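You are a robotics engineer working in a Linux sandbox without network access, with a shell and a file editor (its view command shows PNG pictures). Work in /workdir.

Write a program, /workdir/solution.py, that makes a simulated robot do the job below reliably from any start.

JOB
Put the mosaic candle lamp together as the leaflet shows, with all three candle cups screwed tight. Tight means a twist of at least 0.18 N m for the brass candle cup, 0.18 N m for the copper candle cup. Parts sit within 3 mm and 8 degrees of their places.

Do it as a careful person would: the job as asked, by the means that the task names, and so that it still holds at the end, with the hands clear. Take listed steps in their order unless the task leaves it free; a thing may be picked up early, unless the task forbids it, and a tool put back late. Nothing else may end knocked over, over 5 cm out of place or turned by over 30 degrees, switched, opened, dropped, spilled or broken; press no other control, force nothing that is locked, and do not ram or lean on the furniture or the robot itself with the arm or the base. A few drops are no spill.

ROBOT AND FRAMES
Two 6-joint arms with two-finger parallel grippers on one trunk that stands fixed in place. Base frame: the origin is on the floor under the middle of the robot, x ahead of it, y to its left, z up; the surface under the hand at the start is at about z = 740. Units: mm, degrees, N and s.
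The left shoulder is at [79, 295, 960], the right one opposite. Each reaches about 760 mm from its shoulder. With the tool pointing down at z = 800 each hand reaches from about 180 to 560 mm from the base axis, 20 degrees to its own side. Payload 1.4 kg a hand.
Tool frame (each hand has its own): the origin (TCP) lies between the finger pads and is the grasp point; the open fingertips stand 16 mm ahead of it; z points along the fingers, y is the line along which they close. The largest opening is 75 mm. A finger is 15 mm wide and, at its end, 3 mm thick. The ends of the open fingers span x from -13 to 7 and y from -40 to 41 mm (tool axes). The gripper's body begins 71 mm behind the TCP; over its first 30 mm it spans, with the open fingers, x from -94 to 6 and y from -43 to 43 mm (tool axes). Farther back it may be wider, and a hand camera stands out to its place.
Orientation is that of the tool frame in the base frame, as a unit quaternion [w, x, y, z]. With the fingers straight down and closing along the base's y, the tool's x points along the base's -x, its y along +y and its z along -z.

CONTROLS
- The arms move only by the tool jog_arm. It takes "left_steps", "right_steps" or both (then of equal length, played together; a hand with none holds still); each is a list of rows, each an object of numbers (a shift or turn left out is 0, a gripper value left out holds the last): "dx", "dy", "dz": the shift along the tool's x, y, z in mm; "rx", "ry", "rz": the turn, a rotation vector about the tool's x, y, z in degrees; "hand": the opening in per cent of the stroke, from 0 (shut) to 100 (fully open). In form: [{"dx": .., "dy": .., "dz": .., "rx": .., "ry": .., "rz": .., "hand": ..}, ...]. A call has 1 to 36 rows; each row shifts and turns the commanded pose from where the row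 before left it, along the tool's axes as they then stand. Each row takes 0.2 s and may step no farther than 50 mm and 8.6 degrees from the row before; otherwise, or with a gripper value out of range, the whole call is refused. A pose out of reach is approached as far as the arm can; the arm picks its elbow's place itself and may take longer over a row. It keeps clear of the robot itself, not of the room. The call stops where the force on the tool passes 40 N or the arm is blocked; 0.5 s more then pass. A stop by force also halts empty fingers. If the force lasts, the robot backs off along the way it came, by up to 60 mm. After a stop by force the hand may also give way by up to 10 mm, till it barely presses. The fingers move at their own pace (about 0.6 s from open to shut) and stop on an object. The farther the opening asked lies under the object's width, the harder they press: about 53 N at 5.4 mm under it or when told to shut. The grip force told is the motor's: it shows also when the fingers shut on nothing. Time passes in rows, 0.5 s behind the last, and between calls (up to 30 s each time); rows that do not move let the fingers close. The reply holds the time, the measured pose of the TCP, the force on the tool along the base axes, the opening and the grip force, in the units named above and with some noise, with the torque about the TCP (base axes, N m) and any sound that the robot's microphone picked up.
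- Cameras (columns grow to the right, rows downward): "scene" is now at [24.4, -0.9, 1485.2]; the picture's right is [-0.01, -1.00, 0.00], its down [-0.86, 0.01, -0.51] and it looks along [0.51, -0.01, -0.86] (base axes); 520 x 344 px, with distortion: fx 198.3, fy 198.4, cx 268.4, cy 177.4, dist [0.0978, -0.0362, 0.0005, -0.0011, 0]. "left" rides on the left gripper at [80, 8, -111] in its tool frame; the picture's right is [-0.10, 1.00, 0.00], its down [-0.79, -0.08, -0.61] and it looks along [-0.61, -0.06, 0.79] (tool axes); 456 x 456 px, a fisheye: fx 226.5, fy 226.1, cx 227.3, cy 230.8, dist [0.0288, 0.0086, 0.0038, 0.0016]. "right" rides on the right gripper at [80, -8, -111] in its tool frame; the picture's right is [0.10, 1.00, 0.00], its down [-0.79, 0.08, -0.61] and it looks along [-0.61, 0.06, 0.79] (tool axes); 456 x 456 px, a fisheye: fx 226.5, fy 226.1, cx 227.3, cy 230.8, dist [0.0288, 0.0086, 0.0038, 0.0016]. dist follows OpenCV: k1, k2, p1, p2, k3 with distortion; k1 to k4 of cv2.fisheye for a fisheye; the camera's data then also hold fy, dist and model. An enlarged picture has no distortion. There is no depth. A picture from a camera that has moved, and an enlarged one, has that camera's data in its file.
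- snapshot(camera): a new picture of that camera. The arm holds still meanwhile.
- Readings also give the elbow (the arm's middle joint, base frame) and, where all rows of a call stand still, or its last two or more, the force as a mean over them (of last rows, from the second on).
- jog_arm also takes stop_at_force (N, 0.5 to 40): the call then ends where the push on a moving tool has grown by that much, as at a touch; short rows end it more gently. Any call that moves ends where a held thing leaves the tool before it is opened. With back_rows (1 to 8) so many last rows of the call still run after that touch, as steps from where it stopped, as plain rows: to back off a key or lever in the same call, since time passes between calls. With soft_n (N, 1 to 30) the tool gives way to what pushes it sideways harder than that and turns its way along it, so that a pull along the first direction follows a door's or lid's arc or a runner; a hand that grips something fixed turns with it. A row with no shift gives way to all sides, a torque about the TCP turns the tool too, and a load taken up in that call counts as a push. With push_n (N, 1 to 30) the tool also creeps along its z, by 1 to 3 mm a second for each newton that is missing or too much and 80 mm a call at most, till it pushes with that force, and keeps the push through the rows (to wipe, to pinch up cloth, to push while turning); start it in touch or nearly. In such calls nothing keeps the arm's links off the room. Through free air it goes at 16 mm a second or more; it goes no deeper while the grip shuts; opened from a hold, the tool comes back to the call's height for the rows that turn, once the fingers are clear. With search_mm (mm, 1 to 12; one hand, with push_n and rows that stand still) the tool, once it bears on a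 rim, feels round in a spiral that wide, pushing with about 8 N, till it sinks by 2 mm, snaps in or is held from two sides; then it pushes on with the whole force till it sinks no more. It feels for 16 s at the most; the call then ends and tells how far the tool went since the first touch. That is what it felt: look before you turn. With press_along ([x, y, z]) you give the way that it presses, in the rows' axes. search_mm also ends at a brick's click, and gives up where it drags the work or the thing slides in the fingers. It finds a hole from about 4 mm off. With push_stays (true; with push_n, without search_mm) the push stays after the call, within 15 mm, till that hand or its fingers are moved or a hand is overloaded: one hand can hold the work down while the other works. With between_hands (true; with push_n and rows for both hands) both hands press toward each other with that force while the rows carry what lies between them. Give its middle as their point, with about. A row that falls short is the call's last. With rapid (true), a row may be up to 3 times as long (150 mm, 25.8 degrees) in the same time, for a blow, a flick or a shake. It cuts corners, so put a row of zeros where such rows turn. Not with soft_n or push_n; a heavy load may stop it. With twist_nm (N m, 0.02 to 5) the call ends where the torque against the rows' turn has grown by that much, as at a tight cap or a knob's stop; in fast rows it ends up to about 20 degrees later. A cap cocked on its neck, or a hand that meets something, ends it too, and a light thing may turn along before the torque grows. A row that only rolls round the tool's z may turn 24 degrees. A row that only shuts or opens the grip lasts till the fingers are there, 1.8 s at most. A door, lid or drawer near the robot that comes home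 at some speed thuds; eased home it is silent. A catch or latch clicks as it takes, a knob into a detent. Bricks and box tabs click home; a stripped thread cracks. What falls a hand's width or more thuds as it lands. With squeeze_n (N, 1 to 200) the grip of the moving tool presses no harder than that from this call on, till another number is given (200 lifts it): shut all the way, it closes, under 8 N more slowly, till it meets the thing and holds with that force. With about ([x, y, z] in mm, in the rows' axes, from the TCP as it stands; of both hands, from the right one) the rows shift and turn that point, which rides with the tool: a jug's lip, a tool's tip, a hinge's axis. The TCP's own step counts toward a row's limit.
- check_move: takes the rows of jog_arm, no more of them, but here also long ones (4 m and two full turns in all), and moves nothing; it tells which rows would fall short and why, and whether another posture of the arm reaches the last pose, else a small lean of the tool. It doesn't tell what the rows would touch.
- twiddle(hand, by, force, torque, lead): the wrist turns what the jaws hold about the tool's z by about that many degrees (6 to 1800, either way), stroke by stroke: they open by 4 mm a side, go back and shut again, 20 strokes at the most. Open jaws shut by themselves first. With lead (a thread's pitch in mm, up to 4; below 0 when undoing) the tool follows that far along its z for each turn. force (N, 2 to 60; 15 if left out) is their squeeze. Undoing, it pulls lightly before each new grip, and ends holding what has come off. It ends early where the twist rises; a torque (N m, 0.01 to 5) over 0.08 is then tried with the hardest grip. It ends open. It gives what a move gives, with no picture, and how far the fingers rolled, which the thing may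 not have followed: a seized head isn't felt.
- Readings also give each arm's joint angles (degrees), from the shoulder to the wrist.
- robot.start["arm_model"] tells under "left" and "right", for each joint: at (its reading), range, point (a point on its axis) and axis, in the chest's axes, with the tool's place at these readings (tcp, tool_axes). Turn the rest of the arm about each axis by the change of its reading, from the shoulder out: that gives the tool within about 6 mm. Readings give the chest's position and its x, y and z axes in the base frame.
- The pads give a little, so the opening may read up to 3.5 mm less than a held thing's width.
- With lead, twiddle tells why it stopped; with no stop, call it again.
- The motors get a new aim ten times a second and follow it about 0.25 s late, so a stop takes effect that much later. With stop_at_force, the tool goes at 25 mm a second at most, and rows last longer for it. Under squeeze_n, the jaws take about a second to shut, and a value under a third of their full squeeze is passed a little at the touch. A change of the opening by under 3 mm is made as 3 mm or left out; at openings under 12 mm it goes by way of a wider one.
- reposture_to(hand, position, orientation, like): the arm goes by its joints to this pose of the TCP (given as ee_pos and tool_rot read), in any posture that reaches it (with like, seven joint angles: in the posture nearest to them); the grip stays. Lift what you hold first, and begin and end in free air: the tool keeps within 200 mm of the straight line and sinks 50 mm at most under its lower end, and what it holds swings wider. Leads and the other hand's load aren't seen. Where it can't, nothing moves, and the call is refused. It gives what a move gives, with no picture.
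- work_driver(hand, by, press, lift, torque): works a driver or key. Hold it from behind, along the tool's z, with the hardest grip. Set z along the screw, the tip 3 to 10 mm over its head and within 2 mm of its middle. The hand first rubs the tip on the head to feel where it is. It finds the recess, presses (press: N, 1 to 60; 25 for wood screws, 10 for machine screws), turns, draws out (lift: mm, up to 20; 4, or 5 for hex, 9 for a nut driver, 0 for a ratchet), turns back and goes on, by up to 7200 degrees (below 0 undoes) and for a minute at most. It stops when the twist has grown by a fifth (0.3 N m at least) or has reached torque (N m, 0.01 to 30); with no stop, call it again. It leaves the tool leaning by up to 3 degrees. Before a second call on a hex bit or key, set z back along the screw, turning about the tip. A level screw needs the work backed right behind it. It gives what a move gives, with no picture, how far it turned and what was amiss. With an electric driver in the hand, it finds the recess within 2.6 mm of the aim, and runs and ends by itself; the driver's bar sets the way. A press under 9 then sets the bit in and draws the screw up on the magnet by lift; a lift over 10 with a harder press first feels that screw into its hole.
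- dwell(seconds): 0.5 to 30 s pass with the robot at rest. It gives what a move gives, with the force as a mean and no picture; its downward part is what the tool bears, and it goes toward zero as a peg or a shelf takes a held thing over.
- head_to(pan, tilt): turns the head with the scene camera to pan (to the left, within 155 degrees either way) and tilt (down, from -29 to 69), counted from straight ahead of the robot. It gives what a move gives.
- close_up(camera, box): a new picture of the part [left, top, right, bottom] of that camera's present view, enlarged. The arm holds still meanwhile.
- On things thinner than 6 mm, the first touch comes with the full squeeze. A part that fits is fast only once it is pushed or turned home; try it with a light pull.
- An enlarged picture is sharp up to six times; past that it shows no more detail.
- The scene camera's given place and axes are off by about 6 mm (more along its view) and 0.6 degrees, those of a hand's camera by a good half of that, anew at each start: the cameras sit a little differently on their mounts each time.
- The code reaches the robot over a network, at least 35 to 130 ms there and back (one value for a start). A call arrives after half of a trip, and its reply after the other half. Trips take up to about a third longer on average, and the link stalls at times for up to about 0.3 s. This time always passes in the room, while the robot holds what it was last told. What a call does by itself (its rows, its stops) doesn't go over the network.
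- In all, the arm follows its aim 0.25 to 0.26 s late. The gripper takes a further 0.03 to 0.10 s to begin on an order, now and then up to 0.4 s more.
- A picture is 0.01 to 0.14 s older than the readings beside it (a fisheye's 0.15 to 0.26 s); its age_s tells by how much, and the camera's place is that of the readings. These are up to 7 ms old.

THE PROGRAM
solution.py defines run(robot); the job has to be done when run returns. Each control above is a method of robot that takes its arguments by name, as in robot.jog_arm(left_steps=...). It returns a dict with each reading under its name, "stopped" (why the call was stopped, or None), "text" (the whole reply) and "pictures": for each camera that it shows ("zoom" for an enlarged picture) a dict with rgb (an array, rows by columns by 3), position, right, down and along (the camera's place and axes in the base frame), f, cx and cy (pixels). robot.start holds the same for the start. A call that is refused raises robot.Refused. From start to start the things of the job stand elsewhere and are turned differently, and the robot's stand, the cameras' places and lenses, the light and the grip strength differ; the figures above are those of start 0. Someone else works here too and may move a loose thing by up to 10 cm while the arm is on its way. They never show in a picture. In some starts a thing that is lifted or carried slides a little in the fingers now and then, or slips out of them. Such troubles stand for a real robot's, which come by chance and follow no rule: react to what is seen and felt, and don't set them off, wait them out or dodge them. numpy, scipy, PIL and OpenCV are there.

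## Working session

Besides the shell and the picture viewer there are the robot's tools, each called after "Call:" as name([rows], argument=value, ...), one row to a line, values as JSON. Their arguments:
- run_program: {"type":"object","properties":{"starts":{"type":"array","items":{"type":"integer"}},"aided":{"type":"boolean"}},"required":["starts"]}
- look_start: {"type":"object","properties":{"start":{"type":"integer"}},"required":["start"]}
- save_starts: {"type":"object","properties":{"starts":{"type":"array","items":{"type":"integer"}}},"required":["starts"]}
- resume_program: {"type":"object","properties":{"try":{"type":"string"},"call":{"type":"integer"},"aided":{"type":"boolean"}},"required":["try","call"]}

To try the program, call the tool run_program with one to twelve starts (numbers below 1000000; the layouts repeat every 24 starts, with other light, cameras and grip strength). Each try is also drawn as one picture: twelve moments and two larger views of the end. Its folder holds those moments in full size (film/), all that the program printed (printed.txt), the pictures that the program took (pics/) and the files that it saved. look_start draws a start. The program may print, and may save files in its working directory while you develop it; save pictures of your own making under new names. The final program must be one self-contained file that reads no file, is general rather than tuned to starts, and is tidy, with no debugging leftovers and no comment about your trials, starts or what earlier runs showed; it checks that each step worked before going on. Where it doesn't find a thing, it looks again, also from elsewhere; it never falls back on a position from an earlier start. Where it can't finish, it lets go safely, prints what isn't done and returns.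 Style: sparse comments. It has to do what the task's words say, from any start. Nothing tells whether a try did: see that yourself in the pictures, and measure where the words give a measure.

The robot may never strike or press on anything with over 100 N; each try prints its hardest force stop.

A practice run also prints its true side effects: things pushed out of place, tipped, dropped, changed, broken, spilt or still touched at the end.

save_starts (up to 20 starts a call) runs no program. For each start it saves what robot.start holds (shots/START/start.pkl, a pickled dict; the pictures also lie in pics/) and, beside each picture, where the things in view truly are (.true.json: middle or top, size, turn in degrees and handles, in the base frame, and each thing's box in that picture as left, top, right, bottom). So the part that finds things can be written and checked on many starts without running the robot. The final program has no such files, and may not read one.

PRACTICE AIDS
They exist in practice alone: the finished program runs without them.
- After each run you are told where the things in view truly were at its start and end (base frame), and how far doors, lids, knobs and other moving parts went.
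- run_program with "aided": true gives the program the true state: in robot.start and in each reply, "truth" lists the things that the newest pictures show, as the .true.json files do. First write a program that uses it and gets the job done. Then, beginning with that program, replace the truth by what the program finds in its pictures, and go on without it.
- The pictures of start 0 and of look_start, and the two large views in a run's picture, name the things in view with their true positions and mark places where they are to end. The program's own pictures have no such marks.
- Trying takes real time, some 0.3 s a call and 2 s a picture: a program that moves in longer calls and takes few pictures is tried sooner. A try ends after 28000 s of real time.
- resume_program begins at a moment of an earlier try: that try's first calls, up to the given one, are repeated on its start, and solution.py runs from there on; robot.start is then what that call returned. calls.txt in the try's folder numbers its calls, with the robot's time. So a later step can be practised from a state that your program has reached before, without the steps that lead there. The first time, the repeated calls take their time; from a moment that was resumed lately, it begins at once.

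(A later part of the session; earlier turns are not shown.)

```bash
cd /workdir && cat src/80_bench.py src/85_hands.py
```

```text
# ---------------------------------------------------------------- keeping track of the things

FAIR_MATCH, GOOD_MATCH = .38, .55
PLATFORM = (Block((-180, -450, 600), (172, 450, 850)), HERE)


class Bench(Planner):
    """Moves the arms about in free air and keeps the places of the things up to date."""

    def __init__(self, rig):
        super().__init__(rig)
        self.missing = [Thing(rig.belief, *part) for part in PARTS]
        self.foot, self.top, self.alarms, self.stale = self.missing[0], None, [], True

    def others(self, *skip):
        return [PLATFORM, *self.walls, *(body for thing in self.things if thing not in skip for body in thing.bodies)]

    def travel(self, arm, T, opening=None):
        q, room = arm.solve(T)
        if room < -3:
            raise Trouble(f"the {arm.name} arm cannot reach there")
        if arm.sweep(self.route(arm, q, max(arm.gap, opening or 0)), opening=opening):
            raise Trouble(f"the {arm.name} arm met something")

    def park(self, arm):
        if arm.miss(parking(arm.side)) > 70:
            self.travel(arm, parking(arm.side))

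    def use(self, arm):
        self.park(self.rig.arms[arm.side > 0])

    def lose(self, thing):
        self.things.remove(thing)
        self.missing.append(thing)
        thing.carrier, thing.fitted, self.stale = None, False, True

    def gather(self, chart, region):
        """Looks for the missing parts in a chart."""
        wanted = [(thing.kind, thing.colour) for thing in self.missing]
        for part, base, seat, _ in find(chart, region, wanted, self.others()):
            thing = next(thing for thing in self.missing if (thing.kind, thing.colour) == part)
            thing.put(base, seat, 12)
            fit = Sighting([chart], thing, thing.bodies, thing.middle, self.others())
            if fit.match > .3 and fit.surprise < 2:
                fit.accept()
            self.missing.remove(thing)
            self.things.append(thing)

    def survey(self):
        """Charts the table with the head camera, and with the hands' where that is not enough."""
        head = self.rig.head
        for arm in self.rig.arms:
            self.park(arm)
        wide = head.turn(0, 58)
        chart = Chart([head.close_up(apply(wide.T, np.array([[u - .3, v - .198, 1], [u + .3, v + .198, 1]]) * 800))
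                       for v in (-.195, .185) for u in (-.575, 0, .575)])
        if self.top is None:
            self.top = chart.table_top()
            self.walls = chart.leaflet(self.top)
        for thing in self.loose() + [thing for thing in self.things if thing is self.foot and len(self.lamp()) < 2]:
            shown = chart.draw(thing.bodies) > 0
            if (chart.draw(self.others(thing))[shown] > 0).mean() < .4:
                fit = Sighting([chart], thing, thing.bodies, thing.middle, self.others(thing))
                if fit.match < .3 or chart.solid[shown].mean() < .5:
                    self.lose(thing)
        self.gather(chart, self.top)
        for y, x, tilt in ((230, 480, 20), (-230, 480, 20), (380, 330, -5), (-380, 330, -5), (150, 330, -5), (-150, 330, -5), (150, 600, 45), (-150, 600, 45)):
            arm, T = self.rig.arms[y < 0], pose([x, y, 1030]) @ aimed(0, rad(tilt))
            if self.missing and effort(arm, T[None], 60, self.rows(), [0])[0] < NEVER:
                self.use(arm)
                self.travel(arm, T)
                self.gather(Chart([arm.snapshot()]), self.top)
        self.stale = False

    def glance(self, arm, spot):
        """Makes sure that nothing unknown lies near the spot."""
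        chart = Chart([arm.snapshot()])
        bare = self.top & chart.valid & ~morph(chart.draw(self.others()), cv2.MORPH_DILATE, disc(14))
        if 2 * (bare & chart.solid).sum() >= bare.sum():
            return
        X = on_table(*np.nonzero(morph(bare & chart.solid, cv2.MORPH_OPEN, disc(5))))
        near = norm(X[:, :2] - spot[:2], axis=1) < 170
        for alarm in self.alarms:
            near &= norm(X - alarm, axis=1) > 25
        if near.any():
            self.alarms += list(X[near][::max(1, near.sum() // 20)])
            self.stale = True
            raise Trouble("something has been moved")

    def look(self, arm, thing, riders=(), frame=None, pivot=None, tries=2):
        """Takes a close look at a thing and what rides on it, and gives its pose as seen."""
        group = [thing, *riders]
        frame, pivot = (thing.corners(), thing.middle) if frame is None else (frame, pivot)
        turns = rad([0, -10, 10, -20, 20] if thing.lying else [0, -4, 4, -8, 8] if thing.kind == "bar" and not thing.fitted else [0])
        for attempt in range(tries):
            if attempt:
                thing.loosen(7)
            search = min(3 + 3 * np.sqrt(np.diag(thing.spread(arm.blind_view(), pivot)[1])[:3].max()), 32)
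            view = arm.close_up((frame[:, None] + box_corners(-search, search)).reshape(-1, 3))
            bodies, others = [body for each in group for body in each.bodies], self.others(*group)
            fit = max((Sighting([view], thing, bodies, pivot, others, search, nudge(np.r_[np.zeros(5), turn], pivot)) for turn in turns),
                      key=lambda fit: fit.match - .01 * fit.surprise)
            if fit.match > (FAIR_MATCH if norm(fit.found[:3]) < 8 else GOOD_MATCH) and fit.count > 40 and fit.surprise < 5:
                return fit.accept()
        return None

    def sight(self, arm, thing):
        """As look, for a thing that has to be there."""
        seen = self.look(arm, thing)
        if seen is None:
            if not thing.fitted:
                self.lose(thing)
            raise Trouble(f"the {thing} is not where it was")
        return seen

    def facing_right(self, arm, thing):
        """Checks which end of a lying part is which, and puts that right."""
        view = arm.close_up(thing.corners(8))
        flips = [nudge(np.r_[np.zeros(5), turn], thing.middle) @ thing.T for turn in (0, np.pi)]
        fits = [Fit([view], solids(thing.kind, T), thing.middle, (4, 4, 1, .01, .01, .2), 8, self.others(thing)) for T in flips]
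        wrong = fits[1].match > max(fits[0].match, FAIR_MATCH)
        if wrong:
            thing.put(fits[1].M @ flips[1] @ inv(thing.seat), thing.seat)
        return not wrong

    def in_hand(self, arm):
        """Measures how the load sits between the fingers; tells whether it was seen there."""
        thing, tool = arm.load, arm.tool
        axes, pads = np.kron(np.eye(2), tool[:3, :3]), apply(tool, [0, 0, 6])
        turns = [np.zeros(3), *(rad(a) * tool[:3, 1] for a in (-40, -20, 20, 40)), *(rad(a) * EZ for a in (-18, 18))]
        slips = [up(-drop) @ nudge(np.r_[0, 0, 0, turn], pads) for drop in (0, 15, 30) for turn in turns]
        for slide, guesses in ((3, slips[:1]), (10, slips)) if arm.gap > 4 else ():
            view = arm.close_up(np.vstack([apply(slip, thing.corners(slide + 2)) for slip in guesses[::len(turns)]]))
            doubt = axes @ np.diag(np.square([slide, 1.5, slide, slide / 100, slide / 50, slide / 100])) @ axes.T
            fit = max((Fit([view], solids(thing.kind, slip @ thing.T), pads, doubt, slide + 1) for slip in guesses),
                      key=lambda fit: fit.match * (fit.count > 40))
            if fit.match > GOOD_MATCH:
                thing.seat = inv(tool) @ fit.M @ fit.bodies[0][1]
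                return True
        return False

    def square_rod(self):
        """Measures how the square part of the rod is turned."""
        foot, belief = self.foot, self.rig.belief
        for arm, yaws in itertools.product(self.nearest_arms(foot), (range(-30, 31, 15), (-75, -60, 60, 75), (-120, -90, 90, 120))):
            if self.viewpoint([arm], foot, yaws, [15, 30, 45, 60], [120, 160, 200, 240]):
                self.sight(arm, foot)
                view = arm.close_up(apply(foot.T, box_corners([-12, -12, 85], [12, 12, 140])))
                fits = [Fit([view], solids("foot", foot.T @ turn)[1:], foot.middle, (1, 1, .01, .003, .003, .15), 2, self.others(foot))
                        for turn in spin(2, rad(np.arange(0, 90, 10)))]
                match, turn = np.array([(fit.match, heading((fit.M @ fit.bodies[0][1])[:3, 0])) for fit in fits]).T
                best = match.argmax()
                belief.reset(foot.slot[2:], turn[best], .01)
                if match[best] > match[np.abs(wrap(turn - turn[best], np.pi / 2)) > .08].max(initial=.5) + .08:
                    return

    def nearest_arms(self, thing):
        return sorted(self.rig.arms, key=lambda arm: norm(thing.middle - shoulder(arm.side)))

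    def viewpoint(self, arms, thing, yaws, tilts, heights):
        """Takes the first of the arms that can get there to a safe pose from which its camera shows the thing."""
        poses = np.array([pose([*thing.middle[:2], thing.T[2, 3] + height]) @ spin(2, rad(yaw)) @ pose([back, 0, 0]) @ aimed(0, rad(tilt))
                          for yaw in yaws for tilt in tilts for height in heights
                          for back in [100 - (height + 100) * np.tan(rad(min(tilt + 25, 55)))]])
        for arm in arms:
            costs = effort(arm, poses, 60, self.rows() + [0, 0, 0, 0, 0, 20, 0, 20], [0], 2)
            if costs.min() < NEVER:
                self.use(arm)
                self.travel(arm, poses[costs.argmin()], 60)
                return arm
        return None

    def calibrate(self, arm):
        """Looks at a few things from several postures, to learn how arm and camera are off."""
        marks = sorted((thing for thing in self.loose() if thing.kind not in ("cup", "bar")),
                       key=lambda thing: norm(thing.middle[:2] - [430, 250 * arm.side]))
        for yaw, tilt in ((0, 0), (-80, -22), (80, -22), (0, 45), (80, 20), (-80, 20)):
            if any(self.viewpoint([arm], mark, [yaw - 15, yaw, yaw + 15], [tilt], [150, 190]) for mark in marks[:4]):
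                if not yaw and not tilt:
                    Fingers(arm).learn(arm)
                view = arm.blind_view()
                shown = [thing for thing in marks if view.shows(thing.corners(10), 50).all()
                         and len(outline(view, thing.bodies, self.others(thing))) > .7 * len(outline(view, thing.bodies))]
                for thing in sorted(shown, key=lambda thing: norm(thing.middle - view.eye))[:3]:
                    if self.look(arm, thing) is None:
                        marks.remove(thing)
                        self.lose(thing)


# ---------------------------------------------------------------- picking up, setting down and sliding

SQUEEZE = {"shade": 25, "candle": 15}


def righted(tool, thing, goal):
    """The tool pose, near the planned one, that brings the held part to the goal."""
    T, axis = tool @ thing.seat, goal[:3, 2]
    if abs(axis[2]) < .9:
        axis = apply(spin(2, heading(T[:3, 2]) - heading(axis)), axis)
    turn = nudge(np.r_[np.zeros(3), swing(T[:3, 2], axis)], np.zeros(3))
    if thing.kind == "bar":
        turn = spin(2, wrap(heading(goal[:3, 0]) - heading((turn @ T)[:3, 0]), np.pi)) @ turn
    middle = [0, 0, HEIGHT[thing.kind] / 2]
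    return pose(apply(goal, middle) - apply(turn @ T, middle)) @ turn @ tool


class Hands(Bench):
    def hover(self, arm, T, opening):
        """Goes to a pose from which the hand will work straight down, and notes the way back."""
        self.travel(arm, T, None if arm.load else opening)
        arm.way_out = T[2, 3], opening

    def go(self, arm, T):
        if arm.line(T, rest=2):
            raise Trouble(f"the {arm.name} hand met something")
        arm.settle(T, 3, 2)

    def rise(self, arm):
        T = arm.tool
        if arm.way_out[0] - T[2, 3] > 8:
            arm.shift(T, up(arm.way_out[0] - T[2, 3]) @ T, pace=14, rest=2)
        arm.way_out = 0, arm.way_out[1]

    def let_go(self, arm):
        arm.fingers(arm.way_out[1], rest=3)
        arm.load = None
        self.rise(arm)

    def roomy(self, thing, move, tool):
        rows = self.rows([thing], self.things)
        return effort(move.arm, tool[None], move.grip.opening, rows, [0, 25])[0] < NEVER

    def take(self, thing, move):
        """Closes the hand on a part."""
        arm, grip, lift = move.arm, move.grip, lifts_for(thing.kind)[-1]
        thing.grips_tried[arm.name, grip.key] += 1
        self.use(arm)
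        self.hover(arm, up(lift) @ thing.T @ move.hold, grip.opening)
        if thing.lying and not self.facing_right(arm, thing):
            raise Trouble(f"the {thing} lies the other way round")
        seen = self.sight(arm, thing)
        self.glance(arm, thing.middle)
        if not self.roomy(thing, move, thing.T @ move.hold):
            raise Trouble(f"there is less room round the {thing} than it seemed")
        above = thing.corners()[:, 2].max() + 24 - (seen @ move.hold)[2, 3]
        for height in [above] * int(above < lift - 15) + [10]:
            self.go(arm, up(height) @ seen @ move.hold)
            seen = self.sight(arm, thing)
        arm.settle(up(8) @ seen @ move.hold, 2)
        if arm.lower(seen @ move.hold, 4) > 5:
            raise Trouble(f"the hand does not get down to the {thing}")
        arm.slack = inv(arm.read) @ arm.aim
        arm.fingers(0, squeeze_n=SQUEEZE.get(thing.kind, 200), rest=4)
        if not grip.width - 7 < arm.gap < grip.width + (9 if thing.lying else 3):
            thing.loosen(4)
            raise Trouble(f"the hand missed the {thing}")
        arm.width = arm.gap
        return seen

    def pick(self, thing, move):
        arm, seen = move.arm, self.take(thing, move)
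        seat = inv(arm.tool) @ seen
        thing.carrier, thing.seat = arm, pose(-apply(seat, [0, 0, HEIGHT[thing.kind] / 2]) * EY) @ seat
        arm.load, arm.picked_at, arm.fumbles = thing, arm.tool, 0
        self.rise(arm)
        self.check_load(arm)

    def check_load(self, arm):
        thing = arm.load
        if not self.in_hand(arm):
            raise Trouble(f"the {thing} has slipped")

    def placing(self, thing, move, goal):
        place = righted(move.place, thing, goal)
        if not self.roomy(thing, move, up(2) @ place):
            raise Trouble(f"the {thing} sits badly in the hand")
        return place

    def set_down(self, thing, move):
        arm, goal = move.arm, move.goal
        self.hover(arm, up(100) @ self.placing(thing, move, goal), move.grip.opening)
        self.glance(arm, goal[:3, 3])
        self.check_load(arm)
        self.go(arm, up(18) @ self.placing(thing, move, goal))
        self.check_load(arm)
        place = self.placing(thing, move, goal)
        arm.settle(up(14) @ place, 1.5)
        if arm.lower(up(-6) @ place) > 12:
            raise Trouble(f"something is in the way of the {thing}")
        seat = resting(thing.kind, min(PITCHES[thing.kind], key=lambda pitch: abs(pitch - lean(goal))))
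        thing.put(pose(thing.middle) @ spin(2, heading(thing.T[:3, 0 if goal[2, 2] > .9 else 2])), seat)
        self.let_go(arm)
        self.sight(arm, thing)

    def back_off(self, arm):
        """Draws a hand up out of a step that has gone wrong, and sees whether it has lost its load."""
        if arm.load is None and arm.way_out[0]:
            self.let_go(arm)
        self.rise(arm)
        if arm.load and arm.gap < 4:
            self.lose(arm.load)
            arm.load = None

    def unload(self, arm):
        """Sets the load down at a free place or, failing that, by feel where it came from."""
        thing, arm.fumbles = arm.load, arm.fumbles + 1
        move = arm.fumbles < 3 and self.in_hand(arm) and self.carry(thing)
        if move:
            return self.set_down(thing, move)
        self.hover(arm, up(110) @ arm.picked_at, min(arm.gap + 14, STROKE))
        self.go(arm, up(50) @ arm.picked_at)
        arm.lower(up(-4) @ arm.picked_at)
        self.lose(thing)
        self.let_go(arm)

    def slide(self, thing, move):
        """Drags a heavy part over the table. The hand bears most of the foot's weight, or it would tip."""
        self.take(thing, move)
        arm, at = move.arm, move.arm.tool
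        seat, level, share = inv(at) @ thing.T, at[2, 3], 13 if thing is self.foot else 0
        path = [T for a, b in zip([at, *move.place], move.place) for T in between(a, b, [.5, 1])]
        try:
            for T in [at] * 5 + path + path[-1:] * 4:
                rise = arm.tool[2, 3] - level
                ease = np.clip((arm.push + share) / 2, -3, np.clip(6 - rise, 0, 4)) if share else 0
                start = between(up(level - at[2, 3]) @ at, up(-rise) @ arm.tool, .3)
                if arm.shift(start, up(level + ease - T[2, 3]) @ T, pace=7, rest=0) or arm.miss(T) > 60 or arm.gap < arm.width - 5:
                    raise Trouble(f"the {thing} does not slide")
                at = T
        finally:
            flat = pose(((arm.tool - at) @ seat)[:3, 3] * [1, 1, 0]) @ at
            slack = arm.reading_at(flat) @ arm.slack
            for high in np.linspace(max((arm.aim - slack)[2, 3], 0), 0, 6):
                arm.play(between(arm.aim, up(high) @ slack, [.25, .5, .75, 1]), rest=2)
                if arm.push > -2:
                    break
            thing.put(arm.tool @ seat, doubt=4)
            self.let_go(arm)
        self.sight(arm, thing)
```

```bash
cd /workdir && cat src/90_job.py; cat dev/trace_.py
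```

```text
# ---------------------------------------------------------------- the job

TIGHT = .38  # N m over the wrist's own friction: twice what is asked, as the reading is rough
THREAD = 3.2  # how far over its seat a cup rests before it is turned


class Job(Hands):
    def __init__(self, rig):
        super().__init__(rig)
        self.bar = next(thing for thing in self.missing if thing.kind == "bar")
        self.stacks, self.done, self.uncalibrated, self.slack_cup = {side: [] for side in (1, 0, -1)}, 0, list(rig.arms), None

    def fetch(self, thing, target=None, entry=None, keep_out=(), depth=0):
        """Gets a part into the right hand for the target, or else out of the way."""
        for _ in range(10):
            move = self.carry(thing, target, entry, keep_out)
            if move is None:
                blockers, space = self.crowding(thing)
                if blockers and depth < 3:
                    for other in blockers:
                        self.fetch(other, keep_out=[*keep_out, space], depth=depth + 1)
                elif thing is self.bar:
                    self.haul(thing)
                else:
                    break
            else:
                self.pick(thing, move)
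                if move.final:
                    return move
                self.set_down(thing, move)
                if target is None:
                    return None
        raise Trouble(f"no way to move the {thing}")

    def haul(self, thing):
        """Clears a way for the foot or the bar, and slides it."""
        for _ in range(8):
            move, blockers, space = self.drag_foot() if thing is self.foot else self.drag_bar(thing)
            if move is None:
                break
            if thing is self.foot:
                self.site = move.goal
                blockers += [other for other in self.trapped() if other not in blockers]
            if not blockers:
                return self.slide(thing, move)
            for other in blockers:
                self.fetch(other, keep_out=[space])
        raise Trouble(f"no way to slide the {thing}")

    def site_foot(self):
        """Brings the foot to where both arms reach the whole lamp."""
        if self.foot in self.missing:
            self.stale = True
            raise Trouble("the foot is not to be seen")
        self.site = self.foot.T
        self.square_rod()
        for _ in range(3):
            self.haul(self.foot)
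            self.square_rod()
            if awkwardness(self.foot.T) < awkwardness(self.site) + 3:
                break
        self.site, self.foot.fitted = self.foot.T, True

    def anchor(self, side):
        return self.bar if side else self.foot

    def seat_for(self, side, z):
        """A place on the lamp, in its anchor's frame."""
        if side:
            return pose([np.sign(self.bar.T[1, 0]) * side * ARM_REACH, 0, z - self.bar.seat[2, 3]])
        return inv(self.foot.T) @ across(self.foot.T) @ up(z)

    def look_at_lamp(self, arm, side, top, tries=2):
        anchor = self.anchor(side)
        T = anchor.T @ self.seat_for(side, 0)
        low = [-34, -34, min(top - 30, 114 if side else 159)] if side or len(self.stacks[0]) > 3 else [-66, -66, 0]
        frame = np.vstack([apply(T, box_corners(low, np.abs(low))[::2]), apply(T, box_corners([-15, -15, top], [15, 15, top]))])
        return self.look(arm, anchor, self.stacks[side], frame, apply(T, [0, 0, top]), tries)

    def inspect(self, arm, thing, side, z):
        """A part's pose as it is seen on the lamp, and that pose counted from its seat."""
        anchor, (low, high) = self.anchor(side), EXTENT[thing.kind]
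        home, below = anchor.T @ self.seat_for(side, z), [each for each in (anchor, *self.stacks[side]) if each is not thing]
        view = arm.close_up(apply(home, box_corners(np.minimum(low, -30) * [1, 1, .3] - 8, np.maximum(high, 30) + 8)))
        doubt = (2, 2, 3, .02, .02, .02) if side else (1.5, 1.5, 1, .003, .003, .002)
        base = Fit([view], [body for each in below for body in each.bodies], home[:3, 3], doubt, 7,
                   self.others(thing, *below) + solids(thing.kind, home))
        home = base.M @ home if base.match > .5 else home
        fit = max((Fit([view], solids(thing.kind, up(height) @ home), home[:3, 3], (2, 2, 3, .04, .04, .05), 4, self.others(thing))
                   for height in (0, 5, 10, 16)), key=lambda fit: fit.match)
        seen = fit.M @ fit.bodies[0][1]
        return (seen, inv(home) @ seen) if fit.match > .45 and fit.count > 35 else (None, None)

    def confirm(self, thing, side, z, arm=None):
        """Looks, from other places too if need be, whether a part sits where it belongs."""
        anchor, perch = self.anchor(side), None
        thing.carrier, thing.seat = anchor, self.seat_for(side, z)
        for yaws in [()] * bool(arm) + [(-15, 0, 15), (45, 60, 75), (-45, -60, -75)]:
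            if yaws:
                arm = self.viewpoint(self.nearest_arms(thing), thing, yaws, [0, 15, 30], [90, 120, 150, 180])
            if arm:
                self.look_at_lamp(arm, side, z + HEIGHT[thing.kind])
                seen, off = self.inspect(arm, thing, side, z)
                if seen is not None:
                    if norm(off[:2, 3]) < 3.5 and off[2, 3] < 3.5 + THREAD * (thing.kind == "cup") and lean(off) < 7:
                        return self.enrol(thing, side, z, seen)
                    perch = seen
        if perch is None:
            self.lose(thing)
        else:
            base = pose([*perch[:2, 3], TABLE]) @ spin(2, heading(perch[:3, 0]))
            thing.put(base, inv(base) @ perch)
        raise Trouble(f"the {thing} is not in its place")

    def enrol(self, thing, side, z, seen):
        thing.fitted = True
        if thing is self.bar:
            thing.put(seen, up(z), 1.5)
        else:
            self.stacks[side].append(thing)
        if thing.kind == "cup":
            self.slack_cup = thing
        else:
            self.done += 1

    def aside(self, arm, tool, points):
        """The pose nearest to the given one from which the load does not hide the points."""
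        view, rows = arm.blind_view(), self.rows()
        shifts = np.array([(x, y, 0) for x in range(-72, 73, 8) for y in range(-72, 73, 8)])
        for T in pose(shifts[np.argsort(norm(shifts, axis=1))]) @ tool:
            X = apply(arm.tool @ inv(T), points)
            if (view.shows(X).all() and not any(hides(shape, apply(inv(P), X), apply(inv(P), view.eye)).any() for shape, P in arm.load.bodies)
                    and effort(arm, T[None], arm.gap, rows, [0])[0] < NEVER
                    and clearance(carried(SKIN[arm.load.kind], T[None] @ arm.load.seat), rows)[0] > 4):
                return T
        return tool

    def seek(self, arm):
        """Feels round for the hole, and follows it down."""
        down = -arm.read[2, :3]
        arm.play([], rest=3, push_n=3, search_mm=4, press_along=[float(d) for d in down])

    def present(self, thing, move, side, z, top):
        """Brings the held part over its place."""
        arm, anchor, seat, entry = move.arm, self.anchor(side), self.seat_for(side, z), top - z
        mouth = apply(anchor.T @ seat @ up(entry), box_corners([-9, -9, -6], [9, 9, 0]))
        self.hover(arm, self.aside(arm, up(entry + 22) @ self.placing(thing, move, anchor.T @ seat), mouth), move.grip.opening)
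        self.check_load(arm)
        anchor.loosen(1.5)
        if self.look_at_lamp(arm, side, top) is None:
            self.stale = True
            raise Trouble("the lamp is not where it was")
        self.go(arm, up(entry + 20) @ self.placing(thing, move, anchor.T @ seat))

    def line_up(self, thing, move, side, z, top):
        """Centres the held part just over the rod or stud; gives the tool's pose at which it would be home."""
        arm, anchor, seat = move.arm, self.anchor(side), self.seat_for(side, z)
        place = righted(move.place, thing, anchor.T @ seat)
        for _ in range(3):
            arm.settle(up(top - z + 12) @ place, 1.5)
            seen = self.look_at_lamp(arm, side, top, 1)
            self.check_load(arm)
            home = (anchor.T if seen is None else seen) @ seat
            place = righted(move.place, thing, home)
            if norm((thing.T - home)[:2, 3]) < 1.5:
                break
        return place

    def thread_on(self, arm, place, entry):
        """Lowers a part over the rod or stud, or into its cup; tells whether it got home."""
        left = arm.lower(up(entry - 6) @ place, 2) + entry - 6
        for attempt in range(4):
            if left < entry - 3:
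                left = arm.lower(up(-5) @ place, 4, .3) - 5
            elif attempt:
                break
            if arm.load is self.bar and 3 < left < 18:
                left = self.key_bar(arm, place)
            if left < 3:
                return True
            self.seek(arm)
            left = (arm.tool - place)[2, 3]
        return False

    def key_bar(self, arm, place):
        """Turns the bar to and fro on the rod's shoulder till its square hole takes."""
        for angle in rad([6, -6, 12, -12, 19, -19, 26, -26, 33, -33, 40, -40]):
            turned = nudge(np.r_[np.zeros(5), angle], self.foot.middle) @ place
            arm.settle(up(16) @ turned, 2, 2)
            left = arm.lower(up(-5) @ turned, 3, .3) - 5
            if left < 3:
                self.rig.belief.x[self.foot.slot[2]] += angle
                break
        return left

    def set_on_stud(self, arm, place, side, z):
        """Lowers a cup onto its thread. The bar tips under a push, so only a look tells whether it has entered."""
        for attempt in range(3):
            arm.lower(up(1) @ place, 2)
            seen, off = self.inspect(arm, arm.load, side, z)
            if seen is not None and off[2, 3] < THREAD + 2.5 and norm(off[:2, 3]) < 2.5:
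                return True
            if attempt == 2:
                return False
            if seen is None or attempt % 2:
                self.seek(arm)
            else:
                place = pose((seen @ inv(off) - seen)[:3, 3] * [1, 1, 0] + (arm.tool - place)[:3, 3] * [1, 1, 0]) @ place
                arm.settle(up(16) @ place, 1.5)

    def step(self, kind, colour, side, z, top):
        for thing in self.missing:
            if thing.bound_for == (side, z):
                thing.bound_for = None
                self.missing.remove(thing)
                self.things.append(thing)
                return self.confirm(thing, side, z)
        choice = [thing for thing in self.loose() if (thing.kind, thing.colour) == (kind, colour)]
        if not choice:
            self.stale = True
            raise Trouble(f"no {colour} {kind} is to be seen")
        thing = max(choice, key=lambda thing: (thing.raised, side * thing.T[1, 3]))
        move = self.fetch(thing, self.anchor(side).T @ self.seat_for(side, z), top - z + 22)
        arm, thing.bound_for = move.arm, (side, z)
        self.present(thing, move, side, z, top)
        for _ in range(3):
            place = self.line_up(thing, move, side, z, top)
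            if self.set_on_stud(arm, place, side, z) if kind == "cup" else self.thread_on(arm, place, top - z):
                break
            T = arm.tool
            arm.shift(T, up(top - z + 12 - (T - place)[2, 3]) @ T, pace=10, rest=2)
        else:
            raise Trouble(f"the {thing} does not go on")
        thing.carrier, thing.seat, thing.bound_for = self.anchor(side), self.seat_for(side, z), None
        self.let_go(arm)
        self.confirm(thing, side, z, arm)

    def widest_stroke(self, cup):
        """The arm that can turn the cup farthest in one go, and the headings from and to which."""
        yaws, rows, best = np.arange(-176, 177, 4.0), self.rows([cup], self.lamp()), (0, None, 0, 0)
        poses = cup.T @ up(28) @ spin(2, -heading(cup.T[:3, 0])) @ aimed(rad(yaws), 0)
        for arm in self.nearest_arms(cup):
            q, room = arm.solve(poses)
            free = (effort(arm, poses, 42, rows, [0, 35]) < NEVER) & (room > 3) & (np.abs(q[:, 5]) < Q_HIGH[5] - rad(8))
            for usable, run in itertools.groupby(zip(free, yaws), lambda each: each[0]):
                run = [yaw for _, yaw in run]
                if usable and run[-1] - run[0] > best[0] + 20:
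                    best = run[-1] - run[0], arm, run[-1], run[0]
        if best[1] is None:
            raise Trouble(f"no room to turn the {cup}")
        return best[1:]

    def tighten(self, arm, T):
        """Twists with the hardest grip; tells whether the cup bore that, and how far the hand has turned."""
        arm.roll(T, 8, rest=3)
        idle, turned = arm.reading("ft_torque")[2], 8
        arm.fingers(0, squeeze_n=200, rest=4)
        while True:
            arm.roll(T @ spin(2, rad(turned)), 5, rest=3)
            torque, turned = arm.reading("ft_torque")[2] - idle, turned + 5
            if torque > TIGHT or torque < (turned - 13) * .008 or turned > 50:
                return torque > TIGHT, turned

    def square_bar(self, arm, T):
        """Tightening has swung the bar to the end of its play; this swings it back, by the cup at T."""
        rod = self.foot.T
        angle = np.clip(wrap(heading(rod[:3, 0]) - heading((T - rod)[:3, 3]), np.pi / 2), 0, rad(6))
        turn = nudge(np.r_[np.zeros(5), angle], rod[:3, 3])
        arm.fingers(0, squeeze_n=12, rest=4)
        arm.settle(turn @ T)
        self.bar.put(turn @ self.bar.T, self.bar.seat, 1.5)

    def screw(self, cup, side, z):
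        """Runs a cup down with a light grip, which slips when it is home, and then tightens it."""
        arm, first, last = self.widest_stroke(cup)
        self.use(arm)
        self.hover(arm, pose(cup.T[:3, 3] + 63 * EZ) @ aimed(rad(first), 0), 42)
        tight, total = False, 0
        while total < 2600:
            self.anchor(side).loosen(2)
            self.look_at_lamp(arm, side, z + HEIGHT["cup"])
            seen, off = self.inspect(arm, cup, side, z)
            if seen is None:
                raise Trouble(f"the {cup} is not to be seen on its stud")
            T, turned = pose([*seen[:2, 3], TABLE + z + 28]) @ aimed(rad(first), 0), 0
            arm.settle(T, 2, 3)
            if tight:
                if off[2, 3] > 2:
                    raise Trouble(f"the {cup} binds before it is home")
                if side < 0:
                    self.square_bar(arm, T)
                self.slack_cup, self.done = None, self.done + 1
                return self.let_go(arm)
            if off[2, 3] < .8 or total > 1000:
                tight, turned = self.tighten(arm, T)
            if not tight:
                arm.fingers(0, squeeze_n=12, rest=4)
                if arm.gap < 20 or arm.roll(T @ spin(2, rad(turned)), first - last - turned, 1.5):
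                    raise Trouble(f"the {cup} does not turn")
                total, turned = total + first - last, first - last
            arm.fingers(42, rest=2)
            arm.roll(T @ spin(2, rad(turned)), -turned, -1.5 * (not tight), rest=2)
        raise Trouble(f"the {cup} does not get tight")

    def advance(self):
        for arm in self.rig.arms:
            self.back_off(arm)
        loaded = [arm for arm in self.rig.arms if arm.load]
        if self.stale:
            self.survey()
        elif loaded:
            self.unload(loaded[0])
        elif self.uncalibrated:
            self.calibrate(self.uncalibrated[0])
            del self.uncalibrated[0]
        elif not self.foot.fitted:
            self.site_foot()
        elif self.slack_cup:
            self.screw(self.slack_cup, *STEPS[self.done][2:4])
        else:
            self.step(*STEPS[self.done])

    def assemble(self):
        """Works through the leaflet; whatever goes wrong is tidied up, looked at anew and tried again."""
        setbacks = collections.Counter()
        while self.done < len(STEPS):
            try:
                self.advance()
            except Trouble:
                stage = self.done, self.foot.fitted
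                setbacks[stage] += 1
                if setbacks[stage] > 15:
                    raise

    def withdraw(self):
        for arm in self.rig.arms * 3:
            with contextlib.suppress(Trouble):
                self.back_off(arm)
                if arm.load:
                    self.unload(arm)
                self.park(arm)


def run(robot):
    job = Job(Rig(robot))
    try:
        job.assemble()
        print("The lamp is put together and its three cups are tight.")
    except Trouble as trouble:
        print(f"Stopped: {trouble}. Not done:", ", ".join(f"{colour} {kind}" for kind, colour, *_ in STEPS[job.done:]))
    job.withdraw()
from exp import *
import lib
def wrap_method(cls,name,after):
    f=getattr(cls,name)
    def g(self,*a,**k):
        r=f(self,*a,**k);after(self,r,*a,**k);return r
    setattr(cls,name,g)
STATE=dict(n=0,tap=None,pics=True)
def calls(): return len(STATE['tap'].log)-1+STATE.get('base',0)
_init=Fit.__init__
def fit_init(self,views,bodies,pivot,prior,search=0,fixed=(),moving=(),start=HERE):
    _init(self,views,bodies,pivot,prior,search,fixed,moving,start)
    if isinstance(views[0],Chart): return
    fr=sys._getframe(1)
    while fr.f_code.co_name in('__init__','<listcomp>'): fr=fr.f_back
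    who=fr.f_code.co_name;th=fr.f_locals.get('thing','')
    STATE['n']+=1;tag='%04d_%d_%s'%(calls(),STATE['n'],who)
    say('  fit',tag,th,'m%.2f'%self.match,'n',self.count,'s%.0f'%search,tw(twist(self.M,self.pivot)))
    if STATE['pics'] and who!='square_rod':
        os.makedirs('fits',exist_ok=True)
        im=draw(views[0],moved(self.M,bodies),list(fixed)+moved(self.M,moving),sc=1.5);cv2.imwrite('fits/'+tag+'.jpg',im[...,::-1],[1,80])
Fit.__init__=fit_init
_lower=Arm.lower
def lower(self,goal,*a,**k):
    rec=[];sh=self.shift
    def shift(A,B,**o):
        z=self.tool[2,3];r=sh(A,B,**o);rec.append('%.1f/%.1f'%((A-B)[2,3],z-self.tool[2,3]));return r
    self.shift=shift
    try: r=_lower(self,goal,*a,**k)
    finally: del self.shift
    say('  lower',calls(),' '.join(rec),'left %.1f'%r,'miss',tw(twist(self.tool@inv(goal),goal[:3,3])),'F',self.reading('wrist_force'));return r
Arm.lower=lower
def tl(T): return '%d/%d'%(deg(heading(-T[:3,0])),-deg(np.arcsin(T[2,0])))
def truth_of(thing):
    tr=[t for t in STATE['tap'].truth or [] if kind_of(t['name'])==thing.kind]
    if not tr: return None
    t=min(tr,key=lambda t:norm(np.array(t['centre'])-thing.middle));return np.round(np.array(t['centre'])-thing.middle,1),t['yaw'],t['tilt']
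def before(cls,name,fn):
    f=getattr(cls,name)
    def g(self,*a,**k):
        fn(self,*a,**k);return f(self,*a,**k)
    setattr(cls,name,g)
before(Hands,'take',lambda s,t,m:say('TAKE',calls(),t,t.middle.round(),m.arm.name,tl(t.T@m.hold),'>',tl(m.place if m.place.ndim==2 else m.place[-1]),m.goal[:3,3].round(),'w',m.grip.width,'cost %.0f'%m.cost))
wrap_method(Hands,'take',lambda s,r,t,m:say('  took','gap',m.arm.gap,'truth',truth_of(t)))
wrap_method(Hands,'set_down',lambda s,r,t,m:say('  set',t,'truth',truth_of(t)))
wrap_method(Bench,'in_hand',lambda s,r,a:say('  seat',r,'gap',a.gap,'mid',apply(a.load.seat,[0,0,HEIGHT[a.load.kind]/2]),'lean %.1f'%lean(a.load.T)))
wrap_method(Bench,'survey',lambda s,r:say('SURVEY',calls(),len(s.things),'missing',[str(t) for t in s.missing]))
_ti=Trouble.__init__
Trouble.__init__=lambda s,*a:(_ti(s,*a),say('TROUBLE',calls(),*a))[0]
def checkpoint(job,name):
    rig=job.rig;tap=rig.robot;rig.robot=None;pickle.dump((job,calls()),open(f'state_{name}.pkl','wb'));rig.robot=tap;say('CHECKPOINT',name,'call',calls())
def begin(robot,path=None,pics=True):
    tap=STATE['tap']=Tap(robot);STATE['pics']=pics
    if path is None: return tap,None
    job,STATE['base']=pickle.load(open(path,'rb'));job.rig.robot=tap;job.__dict__.setdefault('stale',False);[a.__dict__.setdefault('way_out',(0,75)) for a in job.rig.arms];return tap,job
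def _seek(s,r,a): say('  seek',calls(),[l for l in s.rig.reply['text'].split('\n') if 'first touch' in l or 'felt' in l],'gap',a.gap)
wrap_method(Job,'seek',_seek)
wrap_method(Bench,'square_rod',lambda s,r:say('  square',deg(heading(s.foot.T[:3,0])),truth_of(s.foot)))
def lamp_truth(job):
    tr=STATE['tap'].truth or [];f=[t for t in tr if 'foot' in t['name']]
    if f: say('  LAMP',f[0]['centre'],f[0]['yaw'],f[0]['tilt'],[(kind_of(t['name']),*np.round(np.array(t['centre'])-[*f[0]['centre'][:2],740],1).tolist(),t['tilt']) for t in tr if t['centre'][2]>775 and norm(np.array(t['centre'][:2])-f[0]['centre'][:2])<115 and t is not f[0]])
def _slide(s,t,m): STATE['mark']=len(STATE['tap'].log)
def _slid(s,r,t,m):
    h=m.arm.name;L=[r for n,a,r in STATE['tap'].log[STATE['mark']:] if n=='jog_arm' and r[h+'_grip_force']>5]
    if L:
        T0=tool_of(L[0],h);say('  slid',' | '.join('z%.0f t%.0f F%.0f,%.0f'%((tool_of(r,h)-T0)[2,3],lean(tool_of(r,h)@inv(T0)),np.hypot(*r[h+'_wrist_force'][:2]),r[h+'_wrist_force'][2]) for r in L[::2]),'goal',m.goal[:2,3],deg(heading(m.goal[:3,0])),'is',t.T[:2,3],truth_of(t))
before(Hands,'slide',_slide);wrap_method(Hands,'slide',_slid)
def _insp(s,r,arm,t,side,z): say('  inspect',calls(),t,None if r[0] is None else (r[1][:3,3].round(1),round(float(lean(r[1])),1)))
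wrap_method(Job,'inspect',_insp)
def _tight(s,r,arm,T):
    L=STATE['tap'].log[-(int(r[1]-8)//5+2):];say('  tighten',r,[x[2][arm.name+'_ft_torque'][2] for x in L],apply(inv(arm.tool),T[:3,3]).round(1))
wrap_method(Job,'tighten',_tight)
def _roll(s,r,T,by,*a,**k):
    if by>60: say('  stroke',by,'Mz',s.reading('ft_torque')[2],apply(inv(s.tool),T[:3,3]).round(1),'gap',s.gap,s.reading('grip_force'))
wrap_method(Arm,'roll',_roll)
_adv=Job.advance
def advance(job):
    import traceback
    try: _adv(job)
    except Trouble: raise
    except Exception: say('CRASH',traceback.format_exc());raise
    lamp_truth(job);name='%02d%s'%(job.done,'u%d'%len(job.uncalibrated) if not job.foot.fitted else 's' if job.slack_cup else '')
    say('TIME',job.rig.reply['time']);checkpoint(job,name)
Job.advance=advance
def finish(tap,job):
    try: job.assemble();say('DONE')
    except Trouble as t: say('GAVE UP',t)
    finally:
        try: job.withdraw();lamp_truth(job)
        finally: tap.save()
```

```bash
cd /workdir && ls runs | tail -20; ls runs/029_start18 | head -50; ls runs/029_start18/pics | head -20; cat dev/why.py; cat dev/plansim.py; cat dev/bg_plansim.sh; nproc; free -g
```

```text
027_start5
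027_start6
027_start7
027_start8
028_start0
028_start1
028_start10
028_start11
028_start12
028_start13
028_start6
028_start9
029_start14
029_start15
029_start16
029_start17
029_start18
029_start19
029_start27
029_start34
calls.txt
film
film.png
fits
log.pkl
notes.txt
pics
printed.txt
solution.py
state_00.pkl
state_00u0.pkl
state_00u1.pkl
state_00u2.pkl
state_01.pkl
state_02.pkl
state_03.pkl
state_04.pkl
state_05.pkl
000_left.json
000_left.png
000_right.json
000_right.png
000_scene.json
000_scene.png
006_scene.json
006_scene.png
007_zoom.json
007_zoom.png
008_zoom.json
008_zoom.png
009_zoom.json
009_zoom.png
010_zoom.json
010_zoom.png
011_zoom.json
011_zoom.png
012_zoom.json
012_zoom.png
"""why.py RUN STATE : tells why the next step finds no move"""
import sys;sys.path.insert(0,'/workdir/dev')
from lib import *
def tl(T): return '%d/%d'%(deg(heading(-T[:3,0])),-deg(np.arcsin(T[2,0])))
def why(job):
    kind,colour,side,z,top=STEPS[job.done]
    print([(t.kind,*t.middle[:2].round().astype(int).tolist(),round(lean(t.T))) for t in job.things],'bar',deg(heading(job.bar.T[:3,0])).round())
    target=job.anchor(side).T@job.seat_for(side,z)
    for t in [t for t in job.loose() if (t.kind,t.colour)==(kind,colour)]:
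        ways=job.ways(t);last=np.array([g.fitting for g in ways])
        for name,R in (('pick',job.rows([t])),('pick, no loose',job.rows(job.loose())),('pick, nothing',job.rows(job.things))):
            c,tools=job.holds(kind,t.T,ways,R)
            print(t,t.middle.round(),name,[(int(a),int(g),float(c[a,g].round(1)),tl(tools[a,g])) for a,g in np.argwhere(c<NEVER)][:8])
    c,tools=job.holds(kind,target,ways,job.rows([t],job.lamp()),last<NEVER,top-z+22)
    print('target',target[:3,3].round(),[(int(a),int(g),float(c[a,g].round(1)),tl(tools[a,g])) for a,g in np.argwhere(c<NEVER)])
if __name__=='__main__':
    job,_=pickle.load(open(glob.glob('/workdir/runs/%s*/state_%s.pkl'%(sys.argv[1],sys.argv[2]))[0],'rb'));why(job)
"""Runs the job's logic without a robot, with noise, moved things and slips."""
import sys;sys.path.insert(0,'/workdir/dev')
from lib import *
import lib,time,traceback

def tl(T): return '%d/%d'%(deg(heading(-T[:3,0])),-deg(np.arcsin(T[2,0])))
def drop(thing,xy,rng,pitch=None):
    if pitch is None: seat=thing.seat
    else: seat=resting(thing.kind,pitch)
    thing.put(pose([*xy,TABLE])@spin(2,rng.uniform(-3.14,3.14) if pitch is not None else heading(thing.T[:3,0 if not thing.lying else 2])+rng.normal()*.15),seat)
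class Sim(Job):
    def free_place(s,thing,centre,reach,pitch=None,margin=12):
        old=(s.rig.belief.x[thing.slot].copy(),thing.seat)
        for _ in range(60):
            a=s.rng.uniform(0,6.28);xy=centre+s.rng.uniform(*reach)*np.array([np.cos(a),np.sin(a)])
            drop(thing,xy,s.rng,pitch)
            far=min(norm(xy-shoulder(k)[:2]) for k in(1,-1))
            if clearance(carried(SKIN[thing.kind],thing.T[None]),s.rows([thing]))[0]>margin and 235<xy[0] and far<max(s.farthest,min(norm(centre-shoulder(k)[:2]) for k in(1,-1))) and abs(xy[1])<560: return True
        s.rig.belief.x[thing.slot],thing.seat=old
    def travel(s,arm,T,opening=None):
        q,room=arm.solve(T)
        if room<-3: raise Trouble('cannot reach')
        s.route(arm,q,max(arm.gap,opening or 0));arm.read=arm.aim=frames(arm.side,q)[6]
        if opening: s.gap(arm,opening)
    def gap(s,arm,g): s.rig.reply[arm.name+'_finger_gap']=g
    def at(s,arm,T): arm.read=arm.aim=arm.reading_at(T)
    def survey(s): s.stale=False;[s.park(a) for a in s.rig.arms]
    def square_rod(s): pass
    def back_off(s,arm): pass
    def in_hand(s,arm): return True
    def take(s,t,m):
        t.grips_tried[m.arm.name,m.grip.key]+=1;s.use(m.arm);s.travel(m.arm,up(lifts_for(t.kind)[-1])@t.T@m.hold,m.grip.opening);s.moves+=1
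        if s.moves>70: raise SystemError('too many moves')
        if s.moves==s.disturb_at and t is not s.foot and t.carrier is None:
            s.free_place(t,t.T[:2,3].copy(),(50,100));s.stale=True;raise Trouble('moved %s>%s'%(t,t.middle[:2].round()))
        s.log.append(f"{t.kind}@%d,%d{'!' if m.final else '~' if m.place.ndim>2 else ''}:{m.arm.name[0]} {tl(t.T@m.hold)}>{tl(m.place if m.place.ndim==2 else m.place[-1])}"%tuple(t.middle[:2])+('' if m.final else '@%d,%d'%tuple(m.goal[:2,3]))+' w%d %.0f'%(m.grip.width,m.cost))
        s.worst=max(s.worst,m.cost)
    def pick(s,t,m):
        s.take(t,m);a=m.arm
        if s.rng.random()<s.slip:
            P=PITCHES[t.kind];s.free_place(t,t.middle[:2],(0,40),P[0] if s.rng.random()<.4 else P[s.rng.integers(len(P))],2);s.stale=True
            raise Trouble('slipped %s>%s %d'%(t,t.middle[:2].round(),lean(t.T)))
        t.carrier,t.seat,a.load,a.picked_at,a.fumbles=a,inv(t.T@m.hold)@t.T,t,t.T@m.hold,0;s.gap(a,m.grip.width-3)
    def set_down(s,t,m):
        a=m.arm;s.travel(a,up(100)@s.placing(t,m,m.goal));seat=resting(t.kind,min(PITCHES[t.kind],key=lambda p:abs(p-lean(m.goal))))
        t.put(pose(t.middle+s.rng.normal(size=3)*(8 if t.lying else 2))@spin(2,heading(t.T[:3,0 if m.goal[2,2]>.9 else 2])),seat);a.load=None
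    def unload(s,arm):
        t=arm.load;arm.fumbles+=1;m=arm.fumbles<3 and s.carry(t)
        if m: return s.set_down(t,m)
        T=arm.picked_at@t.seat;s.log.append('PUTBACK');t.put(pose([*T[:2,3],TABLE]),inv(pose([*T[:2,3],TABLE]))@T);arm.load=None
    def slide(s,t,m):
        s.take(t,m);s.at(m.arm,up(lifts_for(t.kind)[-1])@m.place[-1]);t.put(pose(s.rng.normal(size=3)*10)@m.goal@spin(2,s.rng.normal()*(.2 if t is s.foot else .08)),doubt=1)
    def present(s,t,m,side,z,top): s.travel(m.arm,up(top-z+22)@s.placing(t,m,s.anchor(side).T@s.seat_for(side,z)))
    def line_up(s,t,m,side,z,top): return righted(m.place,t,s.anchor(side).T@s.seat_for(side,z))
    def thread_on(s,*a): return True
    set_on_stud=thread_on
    def let_go(s,arm): arm.load=None
    def confirm(s,t,side,z,arm=None): s.enrol(t,side,z,t.T)
    def screw(s,cup,side,z):
        arm,first,last=s.widest_stroke(cup);s.use(arm);s.travel(arm,pose(cup.T[:3,3]+63*EZ)@aimed(rad(first),0),42);s.log.append('screw %d'%(first-last));s.slack_cup,s.done=None,s.done+1
        s.stroke=min(s.stroke,first-last)
def sim(layout,seed,verbose=False):
    f=sorted(glob.glob('/workdir/runs/*_start%d/state_00u0.pkl'%layout))[-1]
    job,_=pickle.load(open(f,'rb'));job.__class__=Sim;job.rng=rng=np.random.default_rng(seed*100+layout)
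    for a in job.rig.arms:
        if 'read' not in a.__dict__: a.read=a.reported
    job.rig.reply=dict(job.rig.reply);job.log=[];job.moves=0;job.worst=0;job.stroke=999;job.disturb_at=rng.integers(1,26);job.slip=.1*(seed%2)
    job.farthest=max(min(norm(t.middle[:2]-shoulder(k)[:2]) for k in(1,-1)) for t in job.things)
    job.rig.belief.x[job.foot.slot[2]]=rng.uniform(0,1.57)
    for t in job.loose(): job.rig.belief.x[t.slot[:2]]+=rng.normal(size=2)*2
    ti=Trouble.__init__;Trouble.__init__=lambda s,*a:(ti(s,*a),job.log.append('T:'+a[0]))[0];t0=time.time();res='ok'
    if job.missing: res='missing'
    else:
      try: job.assemble()
      except Trouble as e: res='FAIL %s'%e
      except Exception as e: res='CRASH '+traceback.format_exc()[-400:]
    Trouble.__init__=ti
    T=collections.Counter(l for l in job.log if l[:2] in('T:','PU'))
    print(layout,seed,res,'done',job.done,'moves',job.moves,'worst %.0f'%job.worst,'stroke %d'%job.stroke,'%.0fs'%(time.time()-t0),' | '.join(job.log) if verbose else dict(T),flush=True)
    return job
if __name__=='__main__':
    for seed in eval(sys.argv[2]):
        for layout in eval(sys.argv[1]): sim(layout,seed,len(sys.argv)>3)
#!/bin/bash
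# bg_plansim.sh LAYOUTS SEEDS TAG
d=/tmp/ps/$3; mkdir -p $d; cat /workdir/src/*.py > $d/all_src.py; cp /workdir/dev/lib.py $d/; sed "s#/workdir/dev#$d#" /workdir/dev/plansim.py > $d/plansim.py
cd $d; OMP_NUM_THREADS=1 OPENBLAS_NUM_THREADS=1 nohup nice -n 15 python3 plansim.py "$1" "$2" > out.txt 2>&1 &
2
               total        used        free      shared  buff/cache   available
Mem:               3           0           3           0           0           3
Swap:              0           0           0
```

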